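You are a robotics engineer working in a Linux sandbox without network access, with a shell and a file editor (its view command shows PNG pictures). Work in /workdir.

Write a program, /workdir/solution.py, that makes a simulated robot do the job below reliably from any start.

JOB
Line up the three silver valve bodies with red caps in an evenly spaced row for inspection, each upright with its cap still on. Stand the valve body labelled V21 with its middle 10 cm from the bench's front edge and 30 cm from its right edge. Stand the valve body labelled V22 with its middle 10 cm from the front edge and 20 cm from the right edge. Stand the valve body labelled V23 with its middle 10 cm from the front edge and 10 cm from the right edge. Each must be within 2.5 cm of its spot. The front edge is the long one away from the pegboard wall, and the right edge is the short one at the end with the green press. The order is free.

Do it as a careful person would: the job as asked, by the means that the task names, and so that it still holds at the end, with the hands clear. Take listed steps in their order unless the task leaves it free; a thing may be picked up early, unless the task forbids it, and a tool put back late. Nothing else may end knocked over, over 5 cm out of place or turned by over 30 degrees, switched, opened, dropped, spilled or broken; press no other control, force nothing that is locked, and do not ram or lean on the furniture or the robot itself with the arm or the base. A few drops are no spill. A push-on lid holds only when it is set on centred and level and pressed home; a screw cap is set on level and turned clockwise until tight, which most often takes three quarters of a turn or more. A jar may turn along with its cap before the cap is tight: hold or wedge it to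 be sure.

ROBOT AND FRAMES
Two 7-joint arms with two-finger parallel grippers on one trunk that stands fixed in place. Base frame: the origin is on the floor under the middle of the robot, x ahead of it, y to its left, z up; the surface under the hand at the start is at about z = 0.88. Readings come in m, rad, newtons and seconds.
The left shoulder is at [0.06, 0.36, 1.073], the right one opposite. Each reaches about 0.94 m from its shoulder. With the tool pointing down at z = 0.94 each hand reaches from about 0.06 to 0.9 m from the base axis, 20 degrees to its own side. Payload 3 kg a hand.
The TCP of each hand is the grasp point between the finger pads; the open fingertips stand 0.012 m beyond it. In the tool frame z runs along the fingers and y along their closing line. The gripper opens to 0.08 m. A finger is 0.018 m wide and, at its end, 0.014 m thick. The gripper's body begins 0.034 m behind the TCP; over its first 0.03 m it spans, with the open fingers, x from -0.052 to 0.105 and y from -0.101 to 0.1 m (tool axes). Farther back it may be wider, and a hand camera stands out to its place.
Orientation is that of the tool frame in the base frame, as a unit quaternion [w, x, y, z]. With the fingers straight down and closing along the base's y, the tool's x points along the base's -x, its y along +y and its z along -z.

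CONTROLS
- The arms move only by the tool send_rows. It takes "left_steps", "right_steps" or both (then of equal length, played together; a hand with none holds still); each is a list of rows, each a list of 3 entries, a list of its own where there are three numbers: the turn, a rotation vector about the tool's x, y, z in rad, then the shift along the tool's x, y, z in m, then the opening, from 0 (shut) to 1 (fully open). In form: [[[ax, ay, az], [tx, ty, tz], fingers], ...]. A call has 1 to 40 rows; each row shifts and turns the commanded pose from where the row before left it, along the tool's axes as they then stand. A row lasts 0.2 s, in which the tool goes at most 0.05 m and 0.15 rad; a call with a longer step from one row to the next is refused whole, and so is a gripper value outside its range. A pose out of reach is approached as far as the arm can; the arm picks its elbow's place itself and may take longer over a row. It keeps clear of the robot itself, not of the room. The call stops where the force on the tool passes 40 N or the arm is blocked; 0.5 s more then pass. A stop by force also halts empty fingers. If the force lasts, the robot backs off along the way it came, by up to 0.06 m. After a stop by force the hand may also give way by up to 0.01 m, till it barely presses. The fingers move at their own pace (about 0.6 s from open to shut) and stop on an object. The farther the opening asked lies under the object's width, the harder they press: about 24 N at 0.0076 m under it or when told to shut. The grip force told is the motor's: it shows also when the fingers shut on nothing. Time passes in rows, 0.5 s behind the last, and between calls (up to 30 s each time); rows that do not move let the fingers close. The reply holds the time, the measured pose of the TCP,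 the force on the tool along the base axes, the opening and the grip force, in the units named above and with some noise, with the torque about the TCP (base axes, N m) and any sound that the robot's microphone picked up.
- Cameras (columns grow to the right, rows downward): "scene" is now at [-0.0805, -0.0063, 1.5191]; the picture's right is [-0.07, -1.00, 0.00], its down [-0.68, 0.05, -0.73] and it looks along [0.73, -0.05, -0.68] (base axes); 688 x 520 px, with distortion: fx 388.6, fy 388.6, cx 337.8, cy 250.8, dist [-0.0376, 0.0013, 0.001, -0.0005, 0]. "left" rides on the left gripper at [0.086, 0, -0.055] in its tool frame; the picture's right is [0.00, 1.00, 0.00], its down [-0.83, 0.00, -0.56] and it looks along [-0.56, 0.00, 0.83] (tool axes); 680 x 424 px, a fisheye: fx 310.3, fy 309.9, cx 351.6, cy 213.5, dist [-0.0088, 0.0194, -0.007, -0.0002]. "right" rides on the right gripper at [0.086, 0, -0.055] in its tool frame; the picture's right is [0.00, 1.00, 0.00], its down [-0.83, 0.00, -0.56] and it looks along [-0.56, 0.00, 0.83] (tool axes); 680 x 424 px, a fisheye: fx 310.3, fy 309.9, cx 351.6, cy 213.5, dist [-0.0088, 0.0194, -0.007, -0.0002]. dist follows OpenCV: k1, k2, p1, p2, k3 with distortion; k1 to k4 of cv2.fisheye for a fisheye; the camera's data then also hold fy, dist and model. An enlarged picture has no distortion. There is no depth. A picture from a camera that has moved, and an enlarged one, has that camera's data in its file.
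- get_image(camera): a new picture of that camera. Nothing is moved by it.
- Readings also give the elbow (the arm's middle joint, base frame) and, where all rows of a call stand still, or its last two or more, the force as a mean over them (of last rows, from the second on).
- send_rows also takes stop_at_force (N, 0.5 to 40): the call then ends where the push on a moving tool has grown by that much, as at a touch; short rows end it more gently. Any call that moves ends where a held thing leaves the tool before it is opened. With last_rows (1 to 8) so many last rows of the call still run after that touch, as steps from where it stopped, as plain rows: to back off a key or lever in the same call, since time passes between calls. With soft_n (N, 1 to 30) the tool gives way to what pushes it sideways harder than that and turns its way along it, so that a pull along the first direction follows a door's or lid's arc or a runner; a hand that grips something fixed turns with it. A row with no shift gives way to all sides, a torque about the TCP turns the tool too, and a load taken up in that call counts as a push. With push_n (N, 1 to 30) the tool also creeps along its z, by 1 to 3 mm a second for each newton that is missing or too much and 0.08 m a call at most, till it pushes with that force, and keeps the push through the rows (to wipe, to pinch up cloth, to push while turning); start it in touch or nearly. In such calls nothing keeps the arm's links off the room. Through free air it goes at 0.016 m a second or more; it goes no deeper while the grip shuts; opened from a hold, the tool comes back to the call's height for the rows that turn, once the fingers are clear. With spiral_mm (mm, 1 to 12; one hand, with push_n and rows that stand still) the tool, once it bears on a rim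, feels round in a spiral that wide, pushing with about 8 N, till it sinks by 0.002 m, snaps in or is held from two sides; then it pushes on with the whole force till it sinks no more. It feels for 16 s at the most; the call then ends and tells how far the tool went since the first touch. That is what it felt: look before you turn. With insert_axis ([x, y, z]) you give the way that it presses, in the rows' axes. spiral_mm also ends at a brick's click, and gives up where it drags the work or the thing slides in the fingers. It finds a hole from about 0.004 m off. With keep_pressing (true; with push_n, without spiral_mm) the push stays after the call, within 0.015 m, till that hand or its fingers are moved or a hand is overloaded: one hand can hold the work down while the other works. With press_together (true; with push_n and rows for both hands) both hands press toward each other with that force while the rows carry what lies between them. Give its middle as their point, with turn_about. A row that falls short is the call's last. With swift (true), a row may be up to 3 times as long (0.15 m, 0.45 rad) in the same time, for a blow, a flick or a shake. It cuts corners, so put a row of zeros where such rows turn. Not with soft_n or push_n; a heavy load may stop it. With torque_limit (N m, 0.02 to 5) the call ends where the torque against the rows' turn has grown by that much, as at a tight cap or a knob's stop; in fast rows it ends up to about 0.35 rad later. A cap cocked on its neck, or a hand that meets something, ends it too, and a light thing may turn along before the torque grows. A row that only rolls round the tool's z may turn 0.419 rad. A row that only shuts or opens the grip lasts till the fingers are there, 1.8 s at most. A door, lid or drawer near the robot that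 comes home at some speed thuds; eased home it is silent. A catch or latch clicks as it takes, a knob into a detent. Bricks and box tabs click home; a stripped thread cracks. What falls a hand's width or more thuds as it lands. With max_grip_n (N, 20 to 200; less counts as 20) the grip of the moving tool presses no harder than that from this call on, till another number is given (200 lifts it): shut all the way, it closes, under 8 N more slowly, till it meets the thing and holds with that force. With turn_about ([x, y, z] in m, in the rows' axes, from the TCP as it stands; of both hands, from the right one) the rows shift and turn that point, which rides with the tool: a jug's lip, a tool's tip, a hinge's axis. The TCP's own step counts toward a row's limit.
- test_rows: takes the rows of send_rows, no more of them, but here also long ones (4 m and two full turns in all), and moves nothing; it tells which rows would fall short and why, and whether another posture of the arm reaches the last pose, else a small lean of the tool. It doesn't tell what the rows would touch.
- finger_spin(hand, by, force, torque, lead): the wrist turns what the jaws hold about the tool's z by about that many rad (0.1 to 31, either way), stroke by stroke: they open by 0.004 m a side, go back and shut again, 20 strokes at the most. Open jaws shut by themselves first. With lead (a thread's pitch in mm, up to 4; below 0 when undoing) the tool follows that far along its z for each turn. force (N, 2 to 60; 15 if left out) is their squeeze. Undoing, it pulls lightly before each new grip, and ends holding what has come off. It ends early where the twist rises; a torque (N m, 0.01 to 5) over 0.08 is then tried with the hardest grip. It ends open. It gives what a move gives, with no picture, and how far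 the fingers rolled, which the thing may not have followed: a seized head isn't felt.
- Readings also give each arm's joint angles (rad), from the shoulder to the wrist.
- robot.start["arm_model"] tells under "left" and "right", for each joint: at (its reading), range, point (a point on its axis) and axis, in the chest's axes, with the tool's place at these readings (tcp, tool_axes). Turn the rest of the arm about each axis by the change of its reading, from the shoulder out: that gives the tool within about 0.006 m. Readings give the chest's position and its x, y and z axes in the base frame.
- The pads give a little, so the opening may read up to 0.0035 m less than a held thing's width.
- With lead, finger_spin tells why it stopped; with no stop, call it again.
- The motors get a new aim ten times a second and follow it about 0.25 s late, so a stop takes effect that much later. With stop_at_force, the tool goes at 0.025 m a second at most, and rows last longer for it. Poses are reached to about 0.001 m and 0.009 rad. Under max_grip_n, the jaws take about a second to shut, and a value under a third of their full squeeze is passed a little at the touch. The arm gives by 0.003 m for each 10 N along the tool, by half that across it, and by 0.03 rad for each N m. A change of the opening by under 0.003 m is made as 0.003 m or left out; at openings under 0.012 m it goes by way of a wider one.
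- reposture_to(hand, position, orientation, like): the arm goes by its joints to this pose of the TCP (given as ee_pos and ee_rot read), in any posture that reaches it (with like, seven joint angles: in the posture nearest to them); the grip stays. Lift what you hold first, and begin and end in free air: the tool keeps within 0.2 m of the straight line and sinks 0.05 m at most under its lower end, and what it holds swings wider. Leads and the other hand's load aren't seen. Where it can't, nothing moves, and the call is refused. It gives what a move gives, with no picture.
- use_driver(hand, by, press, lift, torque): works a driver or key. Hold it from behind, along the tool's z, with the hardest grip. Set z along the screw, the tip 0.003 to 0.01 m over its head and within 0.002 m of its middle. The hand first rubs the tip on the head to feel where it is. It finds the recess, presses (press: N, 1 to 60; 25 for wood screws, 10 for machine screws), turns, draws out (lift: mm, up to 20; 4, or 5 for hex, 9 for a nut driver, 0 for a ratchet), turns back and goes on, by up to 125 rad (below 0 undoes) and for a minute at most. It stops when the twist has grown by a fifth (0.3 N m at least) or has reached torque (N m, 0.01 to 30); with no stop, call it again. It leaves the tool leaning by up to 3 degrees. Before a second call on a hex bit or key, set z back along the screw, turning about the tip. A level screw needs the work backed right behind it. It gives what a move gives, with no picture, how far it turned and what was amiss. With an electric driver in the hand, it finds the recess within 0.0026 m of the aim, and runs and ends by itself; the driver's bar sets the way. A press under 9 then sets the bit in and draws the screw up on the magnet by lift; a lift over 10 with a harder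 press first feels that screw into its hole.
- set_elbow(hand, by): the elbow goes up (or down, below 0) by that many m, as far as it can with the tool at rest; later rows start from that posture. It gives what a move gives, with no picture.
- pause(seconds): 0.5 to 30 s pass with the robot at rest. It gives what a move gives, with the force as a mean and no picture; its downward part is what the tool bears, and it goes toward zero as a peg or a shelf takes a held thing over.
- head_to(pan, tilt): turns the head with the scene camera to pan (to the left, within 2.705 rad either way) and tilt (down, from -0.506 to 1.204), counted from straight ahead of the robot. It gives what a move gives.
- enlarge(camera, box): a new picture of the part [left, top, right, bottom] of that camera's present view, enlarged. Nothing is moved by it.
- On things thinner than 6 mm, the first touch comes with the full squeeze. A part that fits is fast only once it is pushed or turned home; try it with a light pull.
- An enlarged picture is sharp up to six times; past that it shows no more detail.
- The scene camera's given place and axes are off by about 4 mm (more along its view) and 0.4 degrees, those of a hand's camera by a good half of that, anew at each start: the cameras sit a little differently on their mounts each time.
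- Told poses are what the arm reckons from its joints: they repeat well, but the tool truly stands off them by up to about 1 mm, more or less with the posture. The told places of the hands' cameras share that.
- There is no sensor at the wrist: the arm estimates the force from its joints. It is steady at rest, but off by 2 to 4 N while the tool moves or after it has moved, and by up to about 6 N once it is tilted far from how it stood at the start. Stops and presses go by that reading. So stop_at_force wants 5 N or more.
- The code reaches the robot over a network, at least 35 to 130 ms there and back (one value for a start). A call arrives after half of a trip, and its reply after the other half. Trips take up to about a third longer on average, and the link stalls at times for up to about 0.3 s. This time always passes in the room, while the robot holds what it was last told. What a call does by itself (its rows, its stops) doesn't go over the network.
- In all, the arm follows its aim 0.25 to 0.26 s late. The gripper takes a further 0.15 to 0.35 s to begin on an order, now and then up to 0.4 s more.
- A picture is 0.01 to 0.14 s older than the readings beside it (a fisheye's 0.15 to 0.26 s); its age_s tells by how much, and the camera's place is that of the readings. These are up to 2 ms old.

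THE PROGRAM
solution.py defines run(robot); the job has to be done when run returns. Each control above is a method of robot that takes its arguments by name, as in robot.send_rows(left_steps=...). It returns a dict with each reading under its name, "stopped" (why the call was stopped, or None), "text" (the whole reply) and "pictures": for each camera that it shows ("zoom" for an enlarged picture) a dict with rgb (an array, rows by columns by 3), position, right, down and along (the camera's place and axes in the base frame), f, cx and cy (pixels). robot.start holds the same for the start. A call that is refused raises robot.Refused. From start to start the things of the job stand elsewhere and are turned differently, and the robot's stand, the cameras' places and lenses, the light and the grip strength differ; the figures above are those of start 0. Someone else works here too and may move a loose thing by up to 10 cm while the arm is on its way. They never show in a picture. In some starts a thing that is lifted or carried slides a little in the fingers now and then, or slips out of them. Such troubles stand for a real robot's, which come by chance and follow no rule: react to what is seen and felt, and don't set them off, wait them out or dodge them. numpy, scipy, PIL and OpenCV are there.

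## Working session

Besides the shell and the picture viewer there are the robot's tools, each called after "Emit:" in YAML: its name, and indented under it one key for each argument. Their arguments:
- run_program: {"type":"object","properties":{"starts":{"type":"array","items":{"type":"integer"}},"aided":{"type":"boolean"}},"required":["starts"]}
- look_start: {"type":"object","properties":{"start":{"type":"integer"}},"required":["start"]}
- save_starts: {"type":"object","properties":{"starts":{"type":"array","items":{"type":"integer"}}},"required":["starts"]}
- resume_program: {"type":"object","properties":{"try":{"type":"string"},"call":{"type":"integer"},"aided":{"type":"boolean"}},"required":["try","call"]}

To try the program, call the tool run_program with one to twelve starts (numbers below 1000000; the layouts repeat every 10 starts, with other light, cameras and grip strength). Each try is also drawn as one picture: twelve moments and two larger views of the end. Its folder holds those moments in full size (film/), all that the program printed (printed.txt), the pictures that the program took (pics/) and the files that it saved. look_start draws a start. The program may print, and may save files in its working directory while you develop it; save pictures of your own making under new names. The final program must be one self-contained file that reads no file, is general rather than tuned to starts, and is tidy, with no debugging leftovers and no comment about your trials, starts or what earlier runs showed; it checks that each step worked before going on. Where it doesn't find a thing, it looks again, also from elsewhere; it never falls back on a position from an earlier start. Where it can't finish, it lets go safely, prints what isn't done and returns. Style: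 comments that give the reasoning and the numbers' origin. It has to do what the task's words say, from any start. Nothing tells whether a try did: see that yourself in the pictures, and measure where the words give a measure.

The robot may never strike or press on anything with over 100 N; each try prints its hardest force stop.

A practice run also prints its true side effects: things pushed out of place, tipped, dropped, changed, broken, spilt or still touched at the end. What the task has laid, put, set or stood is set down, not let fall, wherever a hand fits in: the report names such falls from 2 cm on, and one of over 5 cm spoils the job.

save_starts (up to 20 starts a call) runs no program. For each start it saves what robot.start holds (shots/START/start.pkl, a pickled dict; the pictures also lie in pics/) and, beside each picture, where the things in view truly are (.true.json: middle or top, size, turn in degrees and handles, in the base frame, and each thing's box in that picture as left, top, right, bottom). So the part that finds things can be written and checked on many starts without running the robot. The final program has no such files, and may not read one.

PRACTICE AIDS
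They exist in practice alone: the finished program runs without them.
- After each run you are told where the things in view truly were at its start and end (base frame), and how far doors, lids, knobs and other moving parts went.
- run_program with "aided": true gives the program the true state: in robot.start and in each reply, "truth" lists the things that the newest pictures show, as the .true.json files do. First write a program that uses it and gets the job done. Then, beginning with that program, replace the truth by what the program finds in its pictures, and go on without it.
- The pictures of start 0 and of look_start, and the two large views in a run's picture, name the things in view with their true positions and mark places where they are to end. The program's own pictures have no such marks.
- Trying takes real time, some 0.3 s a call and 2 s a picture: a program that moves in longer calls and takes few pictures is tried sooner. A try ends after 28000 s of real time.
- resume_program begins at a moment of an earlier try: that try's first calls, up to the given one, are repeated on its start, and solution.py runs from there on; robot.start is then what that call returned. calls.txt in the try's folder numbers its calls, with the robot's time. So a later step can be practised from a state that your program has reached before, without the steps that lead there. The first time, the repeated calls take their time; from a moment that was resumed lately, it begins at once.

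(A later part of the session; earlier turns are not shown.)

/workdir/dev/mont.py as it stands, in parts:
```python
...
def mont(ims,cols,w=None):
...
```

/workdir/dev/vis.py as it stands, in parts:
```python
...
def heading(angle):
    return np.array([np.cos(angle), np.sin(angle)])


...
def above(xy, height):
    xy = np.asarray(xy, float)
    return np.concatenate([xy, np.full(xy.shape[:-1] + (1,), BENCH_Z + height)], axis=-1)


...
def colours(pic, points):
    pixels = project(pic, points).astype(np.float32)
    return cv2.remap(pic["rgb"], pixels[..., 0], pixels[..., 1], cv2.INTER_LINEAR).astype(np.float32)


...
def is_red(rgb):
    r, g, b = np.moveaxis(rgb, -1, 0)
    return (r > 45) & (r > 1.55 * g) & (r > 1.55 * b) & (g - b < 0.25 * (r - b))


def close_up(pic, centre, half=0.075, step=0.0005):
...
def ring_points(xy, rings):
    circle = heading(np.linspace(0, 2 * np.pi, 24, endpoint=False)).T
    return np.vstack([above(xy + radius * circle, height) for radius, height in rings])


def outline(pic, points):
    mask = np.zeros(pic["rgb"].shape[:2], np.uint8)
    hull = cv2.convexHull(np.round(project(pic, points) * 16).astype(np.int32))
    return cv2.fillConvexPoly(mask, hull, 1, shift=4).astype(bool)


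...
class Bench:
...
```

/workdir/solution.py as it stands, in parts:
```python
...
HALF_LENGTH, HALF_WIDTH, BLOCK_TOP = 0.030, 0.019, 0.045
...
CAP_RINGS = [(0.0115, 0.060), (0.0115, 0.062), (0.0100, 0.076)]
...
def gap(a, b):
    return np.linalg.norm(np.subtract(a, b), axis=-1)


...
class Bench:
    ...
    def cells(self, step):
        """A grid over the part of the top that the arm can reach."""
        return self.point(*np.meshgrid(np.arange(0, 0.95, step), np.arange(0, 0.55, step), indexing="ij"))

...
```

```bash
cd /workdir && cat -n solution.py | sed -n 420,900p
```

```text
   420	
   421	    def __init__(self, bench, scene, valves, shift):
   422	        """The valves are as the scene picture shows them; shift takes its places to the true ones."""
   423	        self.bench, self.cells = bench, bench.cells(self.STEP)
   424	        points = above(self.cells - shift, 0)
   425	        # Things show at under 0.6 of the bare top's lightness, stains and soft shadows at over 0.75.
   426	        light = colours(scene, points).min(axis=-1)
   427	        taken = light < 0.67 * np.median(light[:120, :50])
   428	        for valve in valves:
   429	            body = np.vstack([valve.corners(0.012), ring_points(valve.xy, [(0.02, CAP_TOP)])])
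   430	            hidden = outline(scene, body).astype(np.uint8)
   431	            taken &= colours({**scene, "rgb": hidden}, points) == 0
   432	        taken = ndimage.binary_opening(taken, np.ones((2, 2)))  # what is thinner is flat too
   433	        taken[[0, -1]] = taken[:, [0, -1]] = True
   434	        self.free = ndimage.distance_transform_edt(~taken) * self.STEP
   435	
   436	    def cell(self, xy):
   437	        index = np.round(self.bench.measure(xy) / self.STEP).astype(int)
   438	        return tuple(np.clip(index, 0, np.subtract(self.free.shape, 1)))
   439	
   440	    def room(self, others):
   441	        return np.min([self.free] + [valve.distance(self.cells) for valve in others], axis=0)
   442	
   443	    def landing(self, name):
   444	        """The valve's spot; if something crowds it, the roomiest place within 15 mm of it."""
   445	        spot = self.bench.point(*SPOTS[name])
   446	        if self.free[self.cell(spot)] >= self.NEEDED:
   447	            return spot
   448	        near = gap(self.cells, spot) <= 0.015
   449	        return self.cells[near][self.free[near].argmax()]
   450	
   451	    def can_land(self, xy, others):
   452	        """Another valve also has to leave room for the fingers to open."""
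   453	        return (self.free[self.cell(xy)] >= np.hypot(HALF_LENGTH, HALF_WIDTH)
   454	                and all(valve.distance(xy) > 0.055 for valve in others))
   455	
   456	    def parking(self, valve, others):
   457	        """The nearest roomy place that is out of the row's way."""
   458	        spots = self.bench.point(*np.array(list(SPOTS.values())).T)
   459	        off_row = gap(self.cells[:, :, None], spots).min(axis=-1) > 0.10
   460	        places = self.cells[off_row & (self.room(others) > 0.06) & (gap(self.cells, SHOULDER) < REACH)]
   461	        return places[gap(places, valve.xy).argmin()] if len(places) else None
   462	
   463	    def route(self, start, goal, others):
   464	        """A short way that keeps its distance: (corner points, lift, cost)."""
   465	        room = self.room(others)
   466	        toll = (1 + 20 * (np.maximum(self.WANTED - room, 0) / (self.WANTED - self.NEEDED)) ** 2).ravel()
   467	        index = np.arange(room.size).reshape(room.shape)
   468	        pairs = [(index[:-1], index[1:]), (index[:, :-1], index[:, 1:]),
   469	                 (index[:-1, :-1], index[1:, 1:]), (index[:-1, 1:], index[1:, :-1])]
   470	        a, b = (np.concatenate([pair[end].ravel() for pair in pairs]) for end in (0, 1))
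   471	        places = self.cells.reshape(-1, 2)
   472	        graph = sparse.coo_matrix((gap(places[a], places[b]) * (toll[a] + toll[b]) / 2, (a, b)), (room.size,) * 2)
   473	        costs, onward = dijkstra(graph, directed=False, indices=index[self.cell(goal)], return_predecessors=True)
   474	        way = [index[self.cell(start)]]
   475	        while onward[way[-1]] >= 0:
   476	            way.append(onward[way[-1]])
   477	        # Near its two ends the way is as tight as it happens to be.
   478	        between = (gap(places[way], start) > 0.03) & (gap(places[way], goal) > 0.03)
   479	        lift = HIGH_LIFT if (room.ravel()[way][between] < self.NEEDED).any() else LOW_LIFT
   480	        corners = cv2.approxPolyDP(places[way].astype(np.float32), self.STEP, False)[1:-1, 0]
   481	        return np.vstack([start, corners, goal]), lift, costs[way[0]]
   482	
   483	
   484	# ---------------------------------------------------------------------------------------------
   485	# Moving
   486	
   487	# Pointing straight down, the hand gets 0.785 m from the shoulder at hover height (the links'
   488	# lengths); each radian of pitch outward adds the 0.2 m from the wrist to the TCP.
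   489	REACH, REACH_PER_PITCH, MAX_PITCH = 0.775, 0.2, 0.35
   490	
   491	
   492	def tool_rotation(azimuth, pitch):
   493	    """Fingers down with the camera toward the azimuth, then pitched to point toward that side."""
   494	    return Rotation.from_euler("ZXY", [azimuth, np.pi, pitch])
   495	
   496	
   497	def pitch_to_reach(xy, azimuth):
   498	    """The least pitch that reaches a place. A pitch keeps the pads upright; a roll would not."""
   499	    short = gap(xy, SHOULDER) - REACH
   500	    if short <= 0:
   501	        return 0.0
   502	    outward = heading(azimuth) @ (xy - SHOULDER) / gap(xy, SHOULDER)
   503	    return np.copysign(min(short / (REACH_PER_PITCH * abs(outward) + 1e-6), MAX_PITCH), outward)
   504	
   505	
   506	def within_wrist_range(azimuth):
   507	    """The same azimuth in the span that the last joint's limits leave, -40 to 280 degrees or so."""
   508	    middle = np.radians(110)
   509	    return middle + wrap(azimuth - middle)
   510	
   511	
   512	class Arm:
   513	    def __init__(self, robot, side):
   514	        self.robot, self.side, self.reading = robot, side, robot.start
   515	        self.asked_opening = MAX_OPENING
   516	        self.azimuth, self.pitch = self.angles()
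   517	
   518	    @property
   519	    def position(self):
   520	        return np.array(self.reading[self.side + "_ee_pos"])
   521	
   522	    @property
   523	    def rotation(self):
   524	        return Rotation.from_quat(np.roll(self.reading[self.side + "_ee_rot"], -1))
   525	
   526	    @property
   527	    def opening(self):
   528	        return self.reading[self.side + "_opening"]
   529	
   530	    def angles(self):
   531	        fingers, closing = self.rotation.apply([UP, [0, 1, 0]])
   532	        azimuth = within_wrist_range(np.arctan2(closing[0], -closing[1]))
   533	        return azimuth, np.arcsin(fingers[:2] @ heading(azimuth))
   534	
   535	    def send(self, steps, **options):
   536	        """Plays (turn, shift) steps, 40 to a call; False as soon as a call is stopped."""
   537	        rows = [[list(map(float, turn)), list(map(float, shift)), self.asked_opening / MAX_OPENING]
   538	                for turn, shift in steps]
   539	        for first in range(0, len(rows), 40):
   540	            self.reading = self.robot.send_rows(**{self.side + "_steps": rows[first:first + 40]}, **options)
   541	            if self.reading["stopped"]:
   542	                return False
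   543	        return True
   544	
   545	    def move(self, position, azimuth=None, pitch=None, step=0.03, stop_at=None):
   546	        """Goes straight to a pose, `step` a row, turning on the way; True if it got there."""
   547	        here, rotation = self.position, self.rotation
   548	        start = np.array(self.angles())
   549	        end = np.array([self.azimuth if azimuth is None else within_wrist_range(azimuth),
   550	                        self.pitch if pitch is None else pitch])
   551	        options = {}
   552	        if stop_at:  # such moves go 5 mm in a row's time at most
   553	            options["stop_at_force"], step = stop_at, min(step, 0.005)
   554	        count = int(max(gap(position, here) / step, gap(end, start) / min(0.12, 10 * step))) + 1
   555	        steps = []
   556	        for share in np.arange(1, count + 1) / count:
   557	            after = tool_rotation(*(start + share * (end - start)))
   558	            steps.append(((rotation.inv() * after).as_rotvec(), rotation.inv().apply((position - here) / count)))
   559	            rotation = after
   560	        arrived = (self.send(steps, **options) and gap(self.position, position) < 0.006
   561	                   and (rotation.inv() * self.rotation).magnitude() < 0.04)
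   562	        self.azimuth, self.pitch = end if arrived else self.angles()
   563	        return arrived
   564	
   565	    def set_height(self, height, **options):
   566	        return self.move(above(self.position[:2], height), **options)
   567	
   568	    def set_opening(self, width):
   569	        self.asked_opening = width
   570	        return self.send([(np.zeros(3), np.zeros(3))])
   571	
   572	    def leave_start(self):
   573	        """The hand may begin close to the press: it feels its way up, and then up and back."""
   574	        self.move(self.position + [0, 0, 0.07], stop_at=BUMP)
   575	        self.move(np.array([self.position[0] - 0.1, self.position[1], 1.28]), stop_at=BUMP)
   576	
   577	    def park(self):
   578	        """Beside its own shoulder, out of the other arm's way and of the scene camera's view."""
   579	        if self.side == "right":
   580	            way = [([0.33, -0.33, 1.28], np.pi), ([0.22, -0.55, 1.25], np.radians(150))]
   581	        else:
   582	            way = [([0.35, 0.55, 1.25], np.pi)]
   583	        for position, azimuth in way:
   584	            self.move(np.array(position), azimuth, 0.0, step=0.04)
   585	
   586	
   587	# ---------------------------------------------------------------------------------------------
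   588	# The job
   589	
   590	class Job:
   591	    # Pan and tilt: the bench ahead in the middle of the picture, then to either side of that.
   592	    HEAD_POSES = [(0.05, 0.75), (0.45, 0.7), (-0.35, 0.7), (0.05, 1.0)]
   593	
   594	    def __init__(self, robot):
   595	        self.robot, self.arm = robot, Arm(robot, "left")
   596	        self.bench = self.map = None
   597	        self.valves = []
   598	        self.shift = np.zeros(2)  # from the scene camera's places to the hand camera's
   599	        self.holding = False
   600	
   601	    # Looking
   602	
   603	    def picture(self, camera):
   604	        if camera != "scene":
   605	            self.robot.pause(seconds=0.5)  # a hand's picture is up to 0.26 s older than its pose
   606	        return self.robot.get_image(camera=camera)["pictures"][camera]
   607	
   608	    def read_valve(self, camera, pic, xy):
   609	        """The valve near xy from an enlarged picture, with its name if the label can be read."""
   610	        pixels = project(pic, above(xy, 0.04) + 0.07 * np.vstack([np.eye(3), -np.eye(3)]))
   611	        half = np.ptp(pixels, axis=0).max() / 2
   612	        corners = project(pic, above(xy, 0.04)) + np.array([[-half], [half]])
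   613	        box = np.clip(corners, 0, pic["rgb"].shape[1::-1]).astype(int).ravel().tolist()
   614	        zoom = self.robot.enlarge(camera=camera, box=box)["pictures"]["zoom"]
   615	        valve = fit_valve(zoom, xy)
   616	        return valve and replace(valve, name=read_label(zoom, valve))
   617	
   618	    def remember(self, valve):
   619	        """Keeps what the hand camera has measured, in place of any earlier sighting of it."""
   620	        old = nearest(self.valves, valve.xy)
   621	        valve = replace(valve, by_hand=True, name=valve.name or (old and old.name))
   622	        self.valves = [replace(other, name=None) if other.name == valve.name else other
   623	                       for other in self.valves if other is not old] + [valve]
   624	        return valve
   625	
   626	    def view_from_above(self, from_right, from_front):
   627	        """A picture straight down from 0.32 m, which spans the whole row and the edges by it."""
   628	        pitch = np.radians(30)  # takes up most of the camera's own slant
   629	        camera = above(self.bench.point(from_right, from_front), 0.32)
   630	        position = camera - tool_rotation(self.bench.front, pitch).apply(HAND_CAMERA)
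   631	        self.arm.move(position, self.bench.front, pitch, step=0.04)
   632	        return self.picture("left")
   633	
   634	    def valves_in(self, pic):
   635	        found = (fit_valve(pic, xy) for xy in find_caps(pic, self.bench))
   636	        return [valve for valve in found if valve]
   637	
   638	    def find_bench(self):
   639	        for pan, tilt in self.HEAD_POSES:
   640	            self.robot.head_to(pan=pan, tilt=tilt)
   641	            self.bench = find_corner(self.picture("scene"))
   642	            if self.bench:
   643	                break
   644	        else:
   645	            raise Stuck("the bench's corner was not found")
   646	        for place in ((0.20, 0.08), (0.15, 0.12), (0.26, 0.06)):
   647	            pic = self.view_from_above(*place)
   648	            bench = refine_corner(pic, self.bench)
   649	            if bench:
   650	                self.bench = bench
   651	                for valve in self.valves_in(pic):
   652	                    self.remember(valve)
   653	                return
   654	        raise Stuck("the bench's edges could not be measured")
   655	
   656	    def survey(self):
   657	        """Finds the valves and maps the bench anew, with the arm out of the picture."""
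   658	        self.arm.park()
   659	        scene = self.picture("scene")
   660	        seen = (self.read_valve("scene", scene, xy) for xy in find_caps(scene, self.bench))
   661	        seen = [valve for valve in seen if valve]
   662	
   663	        # The scene camera is off by up to 2 cm; valves that the hand has measured tell by how much.
   664	        measured = [valve for valve in self.valves if valve.by_hand]
   665	        pairs = [(valve, nearest(measured, valve.xy + self.shift)) for valve in seen]
   666	        errors = [known.xy - valve.xy for valve, known in pairs if known]
   667	        if errors:
   668	            self.shift = np.median(errors, axis=0)
   669	        self.map = BenchMap(self.bench, scene, seen, self.shift)
   670	
   671	        earlier, self.valves = self.valves, []
   672	        read_now = {valve.name for valve in seen}
   673	        for valve, known in pairs:
   674	            old = known or nearest(earlier, valve.xy + self.shift)
   675	            name = valve.name or (old.name if old and old.name not in read_now else None)
   676	            self.valves.append(replace(known or replace(valve, xy=valve.xy + self.shift), name=name))
   677	
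   678	        for from_right in (0.2, 0.45, 0.7):  # whatever is missing is sought from above
   679	            if len(self.valves) < len(SPOTS):
   680	                for valve in self.valves_in(self.view_from_above(from_right, 0.16)):
   681	                    self.remember(replace(valve, name=getattr(nearest(earlier, valve.xy), "name", None)))
   682	        self.name_valves()
   683	
   684	    def examine(self, xy, azimuth, height=HOVER_HEIGHT):
   685	        """Hovers over a place and measures the valve there: (it or None, whether any is elsewhere)."""
   686	        self.arm.move(above(xy, height), azimuth, pitch_to_reach(xy, azimuth), step=0.04)
   687	        pic = self.picture("left")
   688	        found = self.valves_in(pic)
   689	        moved = [valve for valve in found if not nearest(self.valves, valve.xy)]
   690	        for valve in moved:
   691	            self.remember(valve)
   692	        valve = nearest(found, xy)
   693	        return valve and self.remember(self.read_valve("left", pic, valve.xy) or valve), bool(moved)
   694	
   695	    def name_valves(self):
   696	        """Reads the labels that the scene camera can't see; the last name goes by elimination."""
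   697	        def unused():
   698	            return [name for name in SPOTS if all(valve.name != name for valve in self.valves)]
   699	
   700	        def by_elimination():
   701	            return len(self.valves) == len(SPOTS) and len(unused()) == 1
   702	
   703	        for valve in [valve for valve in self.valves if not valve.name]:
   704	            near_end = self.toward_front(valve.yaw)
   705	            for azimuth in (near_end, near_end + np.pi):
   706	                if valve and not valve.name and not by_elimination():
   707	                    azimuth = np.clip(within_wrist_range(azimuth), np.radians(-35), np.radians(250))
   708	                    # Higher than usual, as the camera may swing out over the tester (0.2 m tall).
   709	                    valve, _ = self.examine(valve.xy, azimuth, HOVER_HEIGHT + 0.04)
   710	        if by_elimination():
   711	            next(valve for valve in self.valves if not valve.name).name = unused()[0]
   712	
   713	    # Deciding
   714	
   715	    def toward_front(self, axis):
   716	        """Of the two ways along an axis, the one that leads toward the front edge."""
   717	        return self.bench.front + wrap(axis - self.bench.front, np.pi)
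   718	
   719	    def others(self, valve):
   720	        return [other for other in self.valves if other is not valve]
   721	
   722	    def misplaced(self):
   723	        return [valve for valve in self.valves
   724	                if valve.name and gap(valve.xy, self.map.landing(valve.name)) > ON_SPOT]
   725	
   726	    def next_move(self):
   727	        """(valve, goal): the first move of the order that has the roomiest ways, or None."""
   728	        plans = []
   729	        for order in itertools.permutations(self.misplaced()):
   730	            standing, placed, cost = list(self.valves), [], 0.0
   731	            for valve in order:
   732	                goal, others = self.map.landing(valve.name), [v for v in standing if v is not valve]
   733	                if self.map.can_land(goal, others):
   734	                    cost += self.map.route(valve.xy, goal, others)[2]
   735	                    standing = others + [Valve(goal, self.bench.front)]
   736	                    placed.append((valve, goal))
   737	            if placed:
   738	                plans.append((-len(placed), cost, placed[0]))
   739	        if plans:
   740	            return min(plans, key=lambda plan: plan[:2])[2]
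   741	        # They stand on each other's spots: one has to step aside.
   742	        for waiting in self.misplaced():
   743	            goal = self.map.landing(waiting.name)
   744	            for valve in self.others(waiting):
   745	                if self.map.can_land(goal, []) and not self.map.can_land(goal, [valve]):
   746	                    parking = self.map.parking(valve, self.others(valve))
   747	                    return None if parking is None else (valve, parking)
   748	        return None
   749	
   750	    def choose_grip(self, valve):
   751	        """(azimuth, width): across the block's width, unless only its length has room for fingers."""
   752	        def finger_room(grip):
   753	            azimuth, width = grip
   754	            fingers = valve.xy + np.outer([-1, 1], (width / 2 + 0.019) * heading(azimuth + np.pi / 2))
   755	            return min([0.018] + [other.distance(fingers).min() for other in self.others(valve)])
   756	
   757	        return max([(self.toward_front(valve.yaw), 2 * HALF_WIDTH),
   758	                    (self.toward_front(valve.yaw + np.pi / 2), 2 * HALF_LENGTH)], key=finger_room)
   759	
   760	    # Handling
   761	
   762	    def pick(self, valve, azimuth, width):
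   763	        """Comes down round the block and grips it; False, with open fingers, if a check fails."""
   764	        arm, pitch = self.arm, pitch_to_reach(valve.xy, azimuth)
   765	        # 12 mm a side, three times the hand camera's error, and no wider for the neighbours' sake.
   766	        arm.asked_opening = min(width + 0.024, MAX_OPENING)
   767	        if not arm.move(above(valve.xy, CLEAR_HEIGHT), azimuth, pitch, step=0.02):
   768	            return False
   769	        arm.move(above(valve.xy, GRIP_HEIGHT), stop_at=TOUCH)
   770	        if gap(arm.position, above(valve.xy, GRIP_HEIGHT)) > 0.004:
   771	            return False
   772	        view = close_up(self.picture("left"), above(valve.xy, BLOCK_TOP))
   773	        if not fit_block(view, valve.xy, [valve.yaw], np.arange(-0.004, 0.0041, 0.001)):
   774	            return False
   775	        # 9 mm under the width is the full squeeze, yet the fingers can never close on the cap.
   776	        self.holding = True
   777	        arm.set_opening(width - 0.009)
   778	        if abs(arm.opening - width) > 0.003:
   779	            self.release()
   780	        return self.holding
   781	
   782	    def carry(self, way, lift, azimuth):
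   783	        """Takes the held valve along the way; False where it meets something or the grip changes.
   784	
   785	        The pace is slow, so that the fingers stop within a centimetre of where a valve leaves them.
   786	        """
   787	        arm = self.arm
   788	        width, first_azimuth = arm.opening, arm.azimuth
   789	        turn = within_wrist_range(azimuth) - first_azimuth
   790	        lengths = np.concatenate([[0], np.cumsum(gap(way[1:], way[:-1]))]) + 1e-9
   791	        if not arm.set_height(GRIP_HEIGHT + lift, step=0.005):
   792	            return False
   793	        for start, end, first, last in zip(way, way[1:], lengths, lengths[1:]):
   794	            legs = int((last - first) / 0.1) + 1  # the grip is checked every 10 cm at least
   795	            for share in np.arange(1, legs + 1) / legs:
   796	                if abs(arm.opening - width) > 0.0012:  # off the block, onto the boss 2 mm narrower
   797	                    return False
   798	                done = (first + share * (last - first)) / lengths[-1]
   799	                if not arm.move(above(start + share * (end - start), GRIP_HEIGHT + lift),
   800	                                first_azimuth + done * turn, stop_at=BUMP):
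   801	                    return False
   802	        return True
   803	
   804	    def set_down(self):
   805	        """Lowers the hand till the valve stands; False if it met something higher than the bench."""
   806	        arm = self.arm
   807	        for _ in range(2):
   808	            if arm.opening < arm.asked_opening + 0.003:  # nothing is between the fingers
   809	                return True
   810	            arm.set_height(GRIP_HEIGHT - 0.004, stop_at=TOUCH)
   811	            # A valve that has slid down to its boss meets the bench up to 25 mm early.
   812	            if arm.position[2] < BENCH_Z + GRIP_HEIGHT + 0.026:
   813	                return True
   814	        return False
   815	
   816	    def release(self):
   817	        self.arm.set_opening(min(self.arm.opening + 0.026, MAX_OPENING))
   818	        self.holding = False
   819	
   820	    def relocate(self, valve, goal):
   821	        """One try at standing a valve on the goal. Whatever comes of it, the hand ends over it."""
   822	        arm, name = self.arm, valve.name
   823	        valve, moved = self.examine(valve.xy, self.choose_grip(valve)[0])
   824	        if moved or not valve or valve.name != name:
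   825	            print(f"{name}: things are not as they were seen; looking again")
   826	            return
   827	        if gap(valve.xy, goal) <= ON_SPOT:
   828	            return
   829	        azimuth, width = self.choose_grip(valve)
   830	        way, lift, _ = self.map.route(valve.xy, goal, self.others(valve))
   831	        if not self.pick(valve, azimuth, width):
   832	            print(f"{name}: no good grip; looking again")
   833	            arm.set_height(HOVER_HEIGHT, step=0.02)
   834	            return
   835	        # It ends square to the row, with the end that faced the front most facing it fully.
   836	        if not self.carry(way, lift, azimuth + self.bench.front - self.toward_front(valve.yaw)):
   837	            print(f"{name}: the carry ended early ({arm.reading['stopped'] or 'the grip changed'})")
   838	        if not self.set_down():
   839	            print(f"{name}: something is under it; taking it back")
   840	            self.carry(np.array([arm.position[:2], way[0]]), HIGH_LIFT, azimuth)
   841	            self.set_down()
   842	        self.release()
   843	        valve.xy, valve.by_hand = arm.position[:2], False
   844	        arm.set_height(CLEAR_HEIGHT, step=0.02)
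   845	        self.examine(valve.xy, arm.azimuth)
   846	
   847	    def row_is_right(self):
   848	        """The last check, from above: all three upright, capped and on their spots."""
   849	        found = self.valves_in(self.view_from_above(SPOTS["V22"][0], 0.08))
   850	        found = [self.remember(valve) for valve in found]
   851	        return {valve.name for valve in found} >= set(SPOTS) and not self.misplaced()
   852	
   853	    def work(self):
   854	        for arm in (self.arm, Arm(self.robot, "right")):
   855	            arm.leave_start()
   856	            arm.park()
   857	        self.find_bench()
   858	        idle = 0
   859	        for _ in range(MAX_ROUNDS):
   860	            self.survey()
   861	            move = self.next_move()
   862	            if move:
   863	                self.relocate(*move)
   864	            elif self.row_is_right():
   865	                return
   866	            else:
   867	                idle += 1
   868	                if idle == 3:
   869	                    raise Stuck("a valve was not found upright and capped, or its spot is not free")
   870	        raise Stuck("too many tries")
   871	
   872	    def let_go(self):
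   873	        """Leaves nothing in the hand, and the hand clear of the bench."""
   874	        if self.holding:
   875	            self.set_down()
   876	            self.release()
   877	        if self.arm.position[2] < BENCH_Z + CLEAR_HEIGHT:
   878	            self.arm.set_height(HOVER_HEIGHT, step=0.02)
   879	
   880	    def report(self):
   881	        for name, spot in SPOTS.items():
   882	            valve = next((valve for valve in self.valves if valve.name == name), None)
   883	            if valve is None:
   884	                print(f"{name}: NOT DONE, not found upright with its cap on")
   885	                continue
   886	            place = self.bench.measure(valve.xy)
   887	            state = "in place" if gap(place, spot) <= 0.02 else "NOT DONE"
   888	            print(f"{name}: {state}, {100 * place[0]:.1f} cm from the right edge, {100 * place[1]:.1f} from the front")
   889	
   890	
   891	def run(robot):
   892	    job = Job(robot)
   893	    try:
   894	        job.work()
   895	    except (Stuck, robot.Refused) as reason:
   896	        print(f"Stopped: {reason}")
   897	    finally:
   898	        job.let_go()
   899	    job.report()
```

```bash
cd /workdir && cat dev/t_all.py; ls; ls runs dev
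```

```text
import pickle,sys,glob,json,time,numpy as np
sys.path.insert(0,'.'); sys.path.insert(0,'dev'); from solution import *; import solution as S; from exp1 import down
print((tool_rotation(2.3,0.5).inv()*(down(2.3)*Rotation.from_rotvec([0,0.5,0]))).magnitude())
def true_corner(T):
    b=[t for t in T if t['name']=='workbench top'][0]; a=np.radians(b['yaw']); u=heading(a); v=np.array([-u[1],u[0]]); return np.array(b['top'][:2])+u*1.05-v*0.33
def score(p,v):
    view=close_up(p,above(v.xy,BLOCK_TOP)); return edge_score(view,edge_field(view,v.xy),np.array([*v.xy,v.yaw]))
for f in sorted(glob.glob('runs/004_start*/log.pkl')):
    L=pickle.load(open(f,'rb')); c=true_corner(L[0][2]); t0=time.time()
    b=find_corner(L[0][1]); t1=time.time()-t0
    r,g,bl=np.moveaxis(colours(L[0][1], above(b.cells(0.005)[:60], 0)), -1, 0); gr=((g > 1.25 * r) & (g > bl)).sum() * 0.005 ** 2
    b2=refine_corner([l for l in L if l[0]=='row'][0][1],b)
    caps=find_caps(L[0][1],b2)
    dn=[]
    for l in L:
        if l[0]=='down':
            t=min([t for t in l[2] if t['name']=='dispensing valve body'],key=lambda t:gap(t['centre'],l[3]['left_ee_pos'])); xy=np.array(t['centre'][:2]); yaw=np.radians(t['yaw']-90)
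            view=close_up(l[1],above(xy,BLOCK_TOP)); v=fit_block(view,xy,[yaw],np.arange(-0.004,0.0041,0.001))
            w=[fit_block(view,xy+0.012*heading(yaw+a),[yaw],np.arange(-0.004,0.0041,0.001)) is not None for a in (0,1.57,3.14)]
            dn.append((v and round(float(score(l[1],v)),2),sum(w)))
    print(f[9:15],'%.1fs green %.4f'%(t1,gr),((b2.corner-c)*1000).round(1),len(caps),dn)
dev
pics
runs
shots
solution.py
start0
dev:
D.pkl
a.png
exp1.py
exp2.py
m0.png
m12.png
m18.png
m6.png
mont.py
summ.py
t_all.py
t_fit.py
t_geo.py
t_geo2.py
t_lab.py
t_lab2.py
t_lab3.py
t_obs.py
v1.py
v2.py
v3.py
vis.py

runs:
002_start0
003_start0
004_start1
004_start2
004_start3
004_start4
004_start5
004_start6
004_start7
004_start8
005_start0
```

View /workdir/start0/pics/000_scene.png

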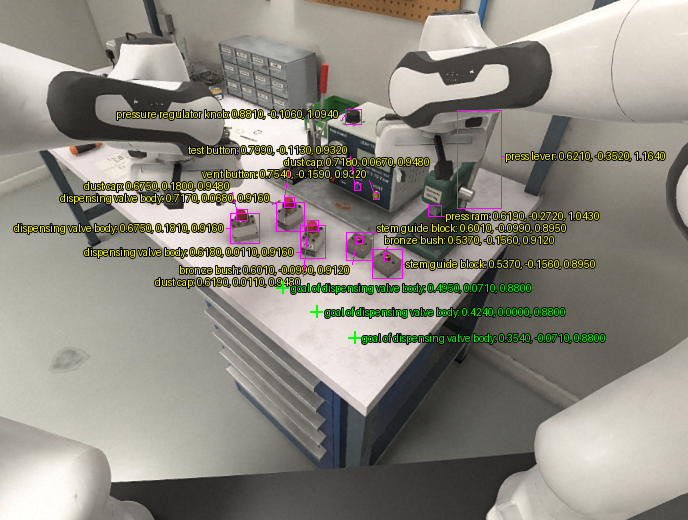

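```bash
cd /workdir && cat dev/mont.py && cat > dev/t_down.py <<'EOF'
import pickle,sys,glob,numpy as np,cv2
sys.path.insert(0,'.'); sys.path.insert(0,'dev'); from solution import *; from mont import mont
ims=[]
for f in sorted(glob.glob('runs/004_start*/log.pkl'))[:4]:
    L=pickle.load(open(f,'rb'))
    for l in L:
        if l[0] in('down','held') and len(ims)<9:
            ims.append(l[1]['rgb'])
            print(l[0],np.round(l[3]['left_ee_pos'],3))
m=mont(ims,3,560)
cv2.imwrite('dev/a.png',m[...,::-1]) if m is not None else None
EOF
python3 dev/t_down.py
```

```text
import sys,cv2,numpy as np
def mont(ims,cols,w=None):
    H=max(i.shape[0] for i in ims); W=max(i.shape[1] for i in ims)
    rows=(len(ims)+cols-1)//cols
    o=np.zeros((rows*H,cols*W,3),np.uint8)
    for k,i in enumerate(ims):
        if i.ndim==2: i=np.dstack([i]*3)
        o[k//cols*H:k//cols*H+i.shape[0],k%cols*W:k%cols*W+i.shape[1]]=i
    if w and o.shape[1]>w: o=cv2.resize(o,None,fx=w/o.shape[1],fy=w/o.shape[1],interpolation=cv2.INTER_AREA)
    return o
if __name__=='__main__':
    cv2.imwrite(sys.argv[1],mont([cv2.imread(f) for f in sys.argv[3:]],int(sys.argv[2]),2000))
down [0.65  0.    0.925]
held [ 0.65  -0.     1.016]
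held [0.53  0.107 1.016]
down [0.749 0.057 0.926]
held [0.749 0.057 1.017]
held [ 0.388 -0.034  1.016]
down [0.707 0.17  0.926]
held [0.707 0.17  1.016]
held [0.46  0.036 1.016]
```

```bash
cd /workdir && cat > dev/t_down.py <<'EOF'
import pickle,sys,glob,numpy as np,cv2
sys.path.insert(0,'.'); sys.path.insert(0,'dev'); from solution import *; from mont import mont
ims=[]
for f in sorted(glob.glob('runs/004_start*/log.pkl'))[:4]:
    L=pickle.load(open(f,'rb'))
    for l in L:
        if l[0] in('down',) and len(ims)<9:
            ims.append(l[1]['rgb'])
m=mont(ims,3,1800)
cv2.imwrite('dev/a.png',m[...,::-1])
EOF
python3 dev/t_down.py
```

```text
(no output)
```

View /workdir/dev/a.png

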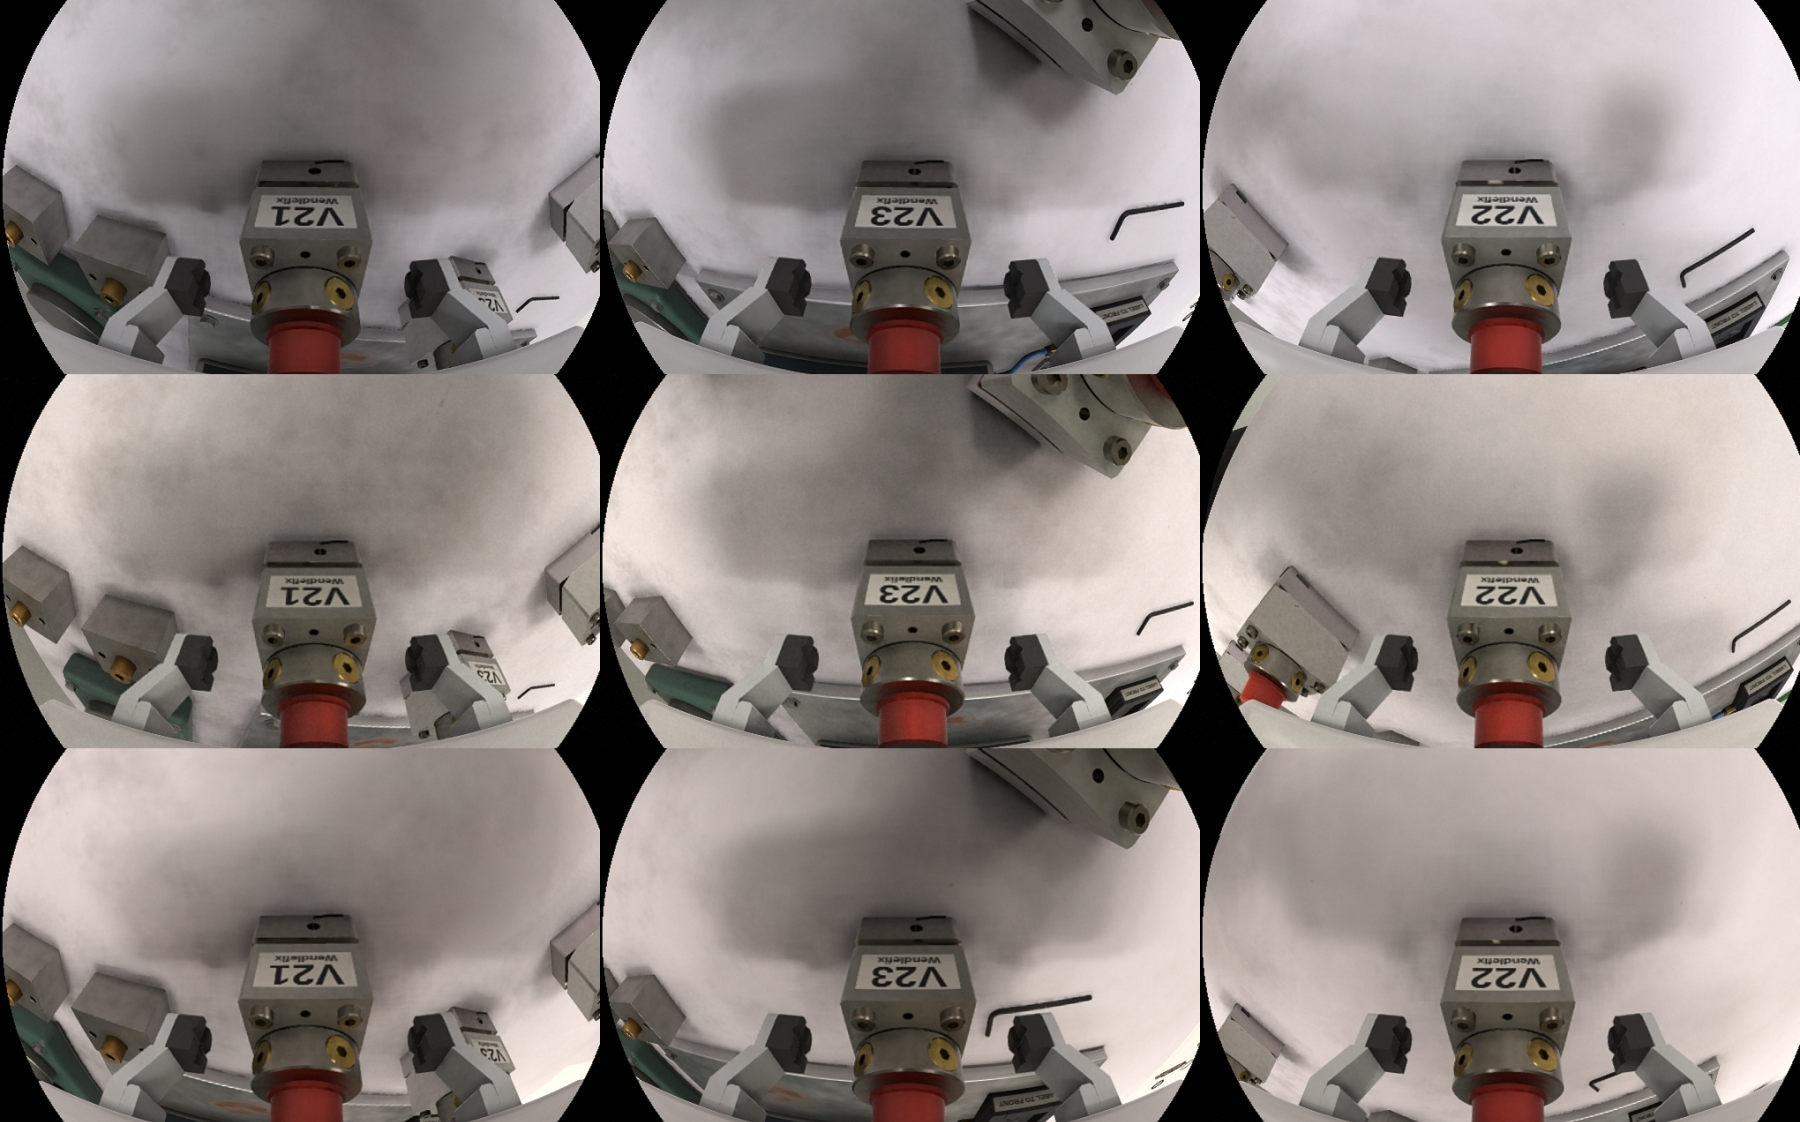

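```bash
cd /workdir && cat > dev/t_cap.py <<'EOF'
import pickle,sys,glob,numpy as np,cv2
sys.path.insert(0,'.'); sys.path.insert(0,'dev'); from solution import *
def ov(pic,xy):
    view=close_up(pic,above(xy,BLOCK_TOP))
    cap=outline(view,ring_points(xy,CAP_RINGS))&view['rgb'].any(axis=-1)
    blob=is_red(view['rgb'])&ndimage.binary_dilation(cap,iterations=12)
    return (blob&cap).sum()/max((blob|cap).sum(),1)
for tag in ('down','hover'):
  R=[]
  for f in sorted(glob.glob('runs/004_start*/log.pkl')):
    L=pickle.load(open(f,'rb'))
    for l in L:
        if l[0]==tag:
            t=min([t for t in l[2] if t['name']=='dispensing valve body'],key=lambda t:gap(t['centre'][:2],l[3]['left_ee_pos'][:2])); xy=np.array(t['centre'][:2]); yaw=np.radians(t['yaw']-90)
            R.append([ov(l[1],xy)]+[ov(l[1],xy+d*heading(yaw+a)) for d in (0.004,0.008,0.012) for a in (0,1.57,3.14,4.71)])
  R=np.array(R); print(tag,len(R)); print(R.min(0).round(2)); print(R.max(0).round(2))
EOF
python3 dev/t_cap.py
cat > dev/t_press.py <<'EOF'
import pickle,sys,glob,json,numpy as np,cv2
sys.path.insert(0,'.'); sys.path.insert(0,'dev'); from solution import *
def true_corner(T):
    b=[t for t in T if t['name']=='workbench top'][0]; a=np.radians(b['yaw']); u=heading(a); v=np.array([-u[1],u[0]]); return np.array(b['top'][:2])+u*1.05-v*0.33
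for f in sorted(glob.glob('runs/004_start*/log.pkl')):
    L=pickle.load(open(f,'rb')); c=true_corner(L[0][2]); pic=L[0][1]
    b=Bench(c,np.radians(45))
    C=colours(pic, above(b.cells(0.005), 0))
    white=np.median(C[:120,:50].reshape(-1,3),axis=0)
    r,g,bl=np.moveaxis(C[:60]/white,-1,0)
    out=[((g>k*r)&(g>bl)).sum()*0.005**2 for k in (1.15,1.25,1.35,1.5)]
    r,g,bl=np.moveaxis(C[:60],-1,0)
    out2=[((g>k*r)&(g>bl)).sum()*0.005**2 for k in (1.1,1.15,1.25)]
    print(f[9:15],white,np.round(out,4),np.round(out2,4))
EOF
python3 dev/t_press.py
```

```text
down 24
[0.54 0.6  0.44 0.51 0.44 0.59 0.34 0.46 0.34 0.53 0.24 0.42 0.23]
[0.86 0.84 0.8  0.82 0.82 0.85 0.56 0.79 0.63 0.74 0.42 0.78 0.48]
hover 48
[0.67 0.54 0.54 0.59 0.52 0.43 0.39 0.48 0.37 0.31 0.25 0.38 0.23]
[0.93 0.88 0.83 0.89 0.8  0.73 0.57 0.78 0.56 0.61 0.42 0.69 0.43]
start1 [243. 234. 237.] [0.0136 0.0099 0.0046 0.0002] [0.0138 0.0124 0.0068]
start2 [235. 224. 218.] [0.0133 0.0106 0.0037 0.    ] [0.0133 0.0122 0.0062]
start3 [224. 218. 220.] [0.0136 0.0101 0.0042 0.0003] [0.0139 0.0129 0.008 ]
start4 [211. 205. 203.] [0.0131 0.0104 0.0039 0.0001] [0.0135 0.0124 0.0079]
start5 [235. 224. 219.] [0.0142 0.011  0.0043 0.0002] [0.014  0.0124 0.0071]
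start6 [246. 238. 233.] [0.0117 0.0076 0.0013 0.    ] [0.0119 0.0107 0.0044]
start7 [227. 227. 241.] [0.0138 0.0104 0.0048 0.0004] [0.0126 0.0122 0.0101]
start8 [211. 212. 217.] [0.014  0.0113 0.0064 0.0006] [0.0152 0.0141 0.0115]
```

```bash
cd /workdir && cat > dev/t_cap2.py <<'EOF'
import pickle,sys,glob,numpy as np,cv2
sys.path.insert(0,'.'); sys.path.insert(0,'dev'); from solution import *; from mont import mont
ims=[]
for f in sorted(glob.glob('runs/004_start*/log.pkl')):
    L=pickle.load(open(f,'rb'))
    l=[l for l in L if l[0]=='down'][0]
    t=min([t for t in l[2] if t['name']=='dispensing valve body'],key=lambda t:gap(t['centre'][:2],l[3]['left_ee_pos'][:2])); xy=np.array(t['centre'][:2]); yaw=np.radians(t['yaw']-90)
    view=close_up(l[1],above(xy,BLOCK_TOP))
    cap=outline(view,ring_points(xy,CAP_RINGS))&view['rgb'].any(axis=-1)
    blob=is_red(view['rgb'])&ndimage.binary_dilation(cap,iterations=12)
    im=view['rgb'].astype(np.uint8).copy()
    im[cap^ndimage.binary_erosion(cap)]=(0,255,0); im[blob^ndimage.binary_erosion(blob)]=(0,0,255)
    cv2.putText(im,'%.2f'%((blob&cap).sum()/(blob|cap).sum()),(120,280),0,0.7,(255,255,0),2)
    ims.append(cv2.resize(im,None,fx=1.5,fy=1.5))
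cv2.imwrite('dev/a.png',mont(ims,4)[...,::-1])
EOF
python3 dev/t_cap2.py
```

```text
(no output)
```

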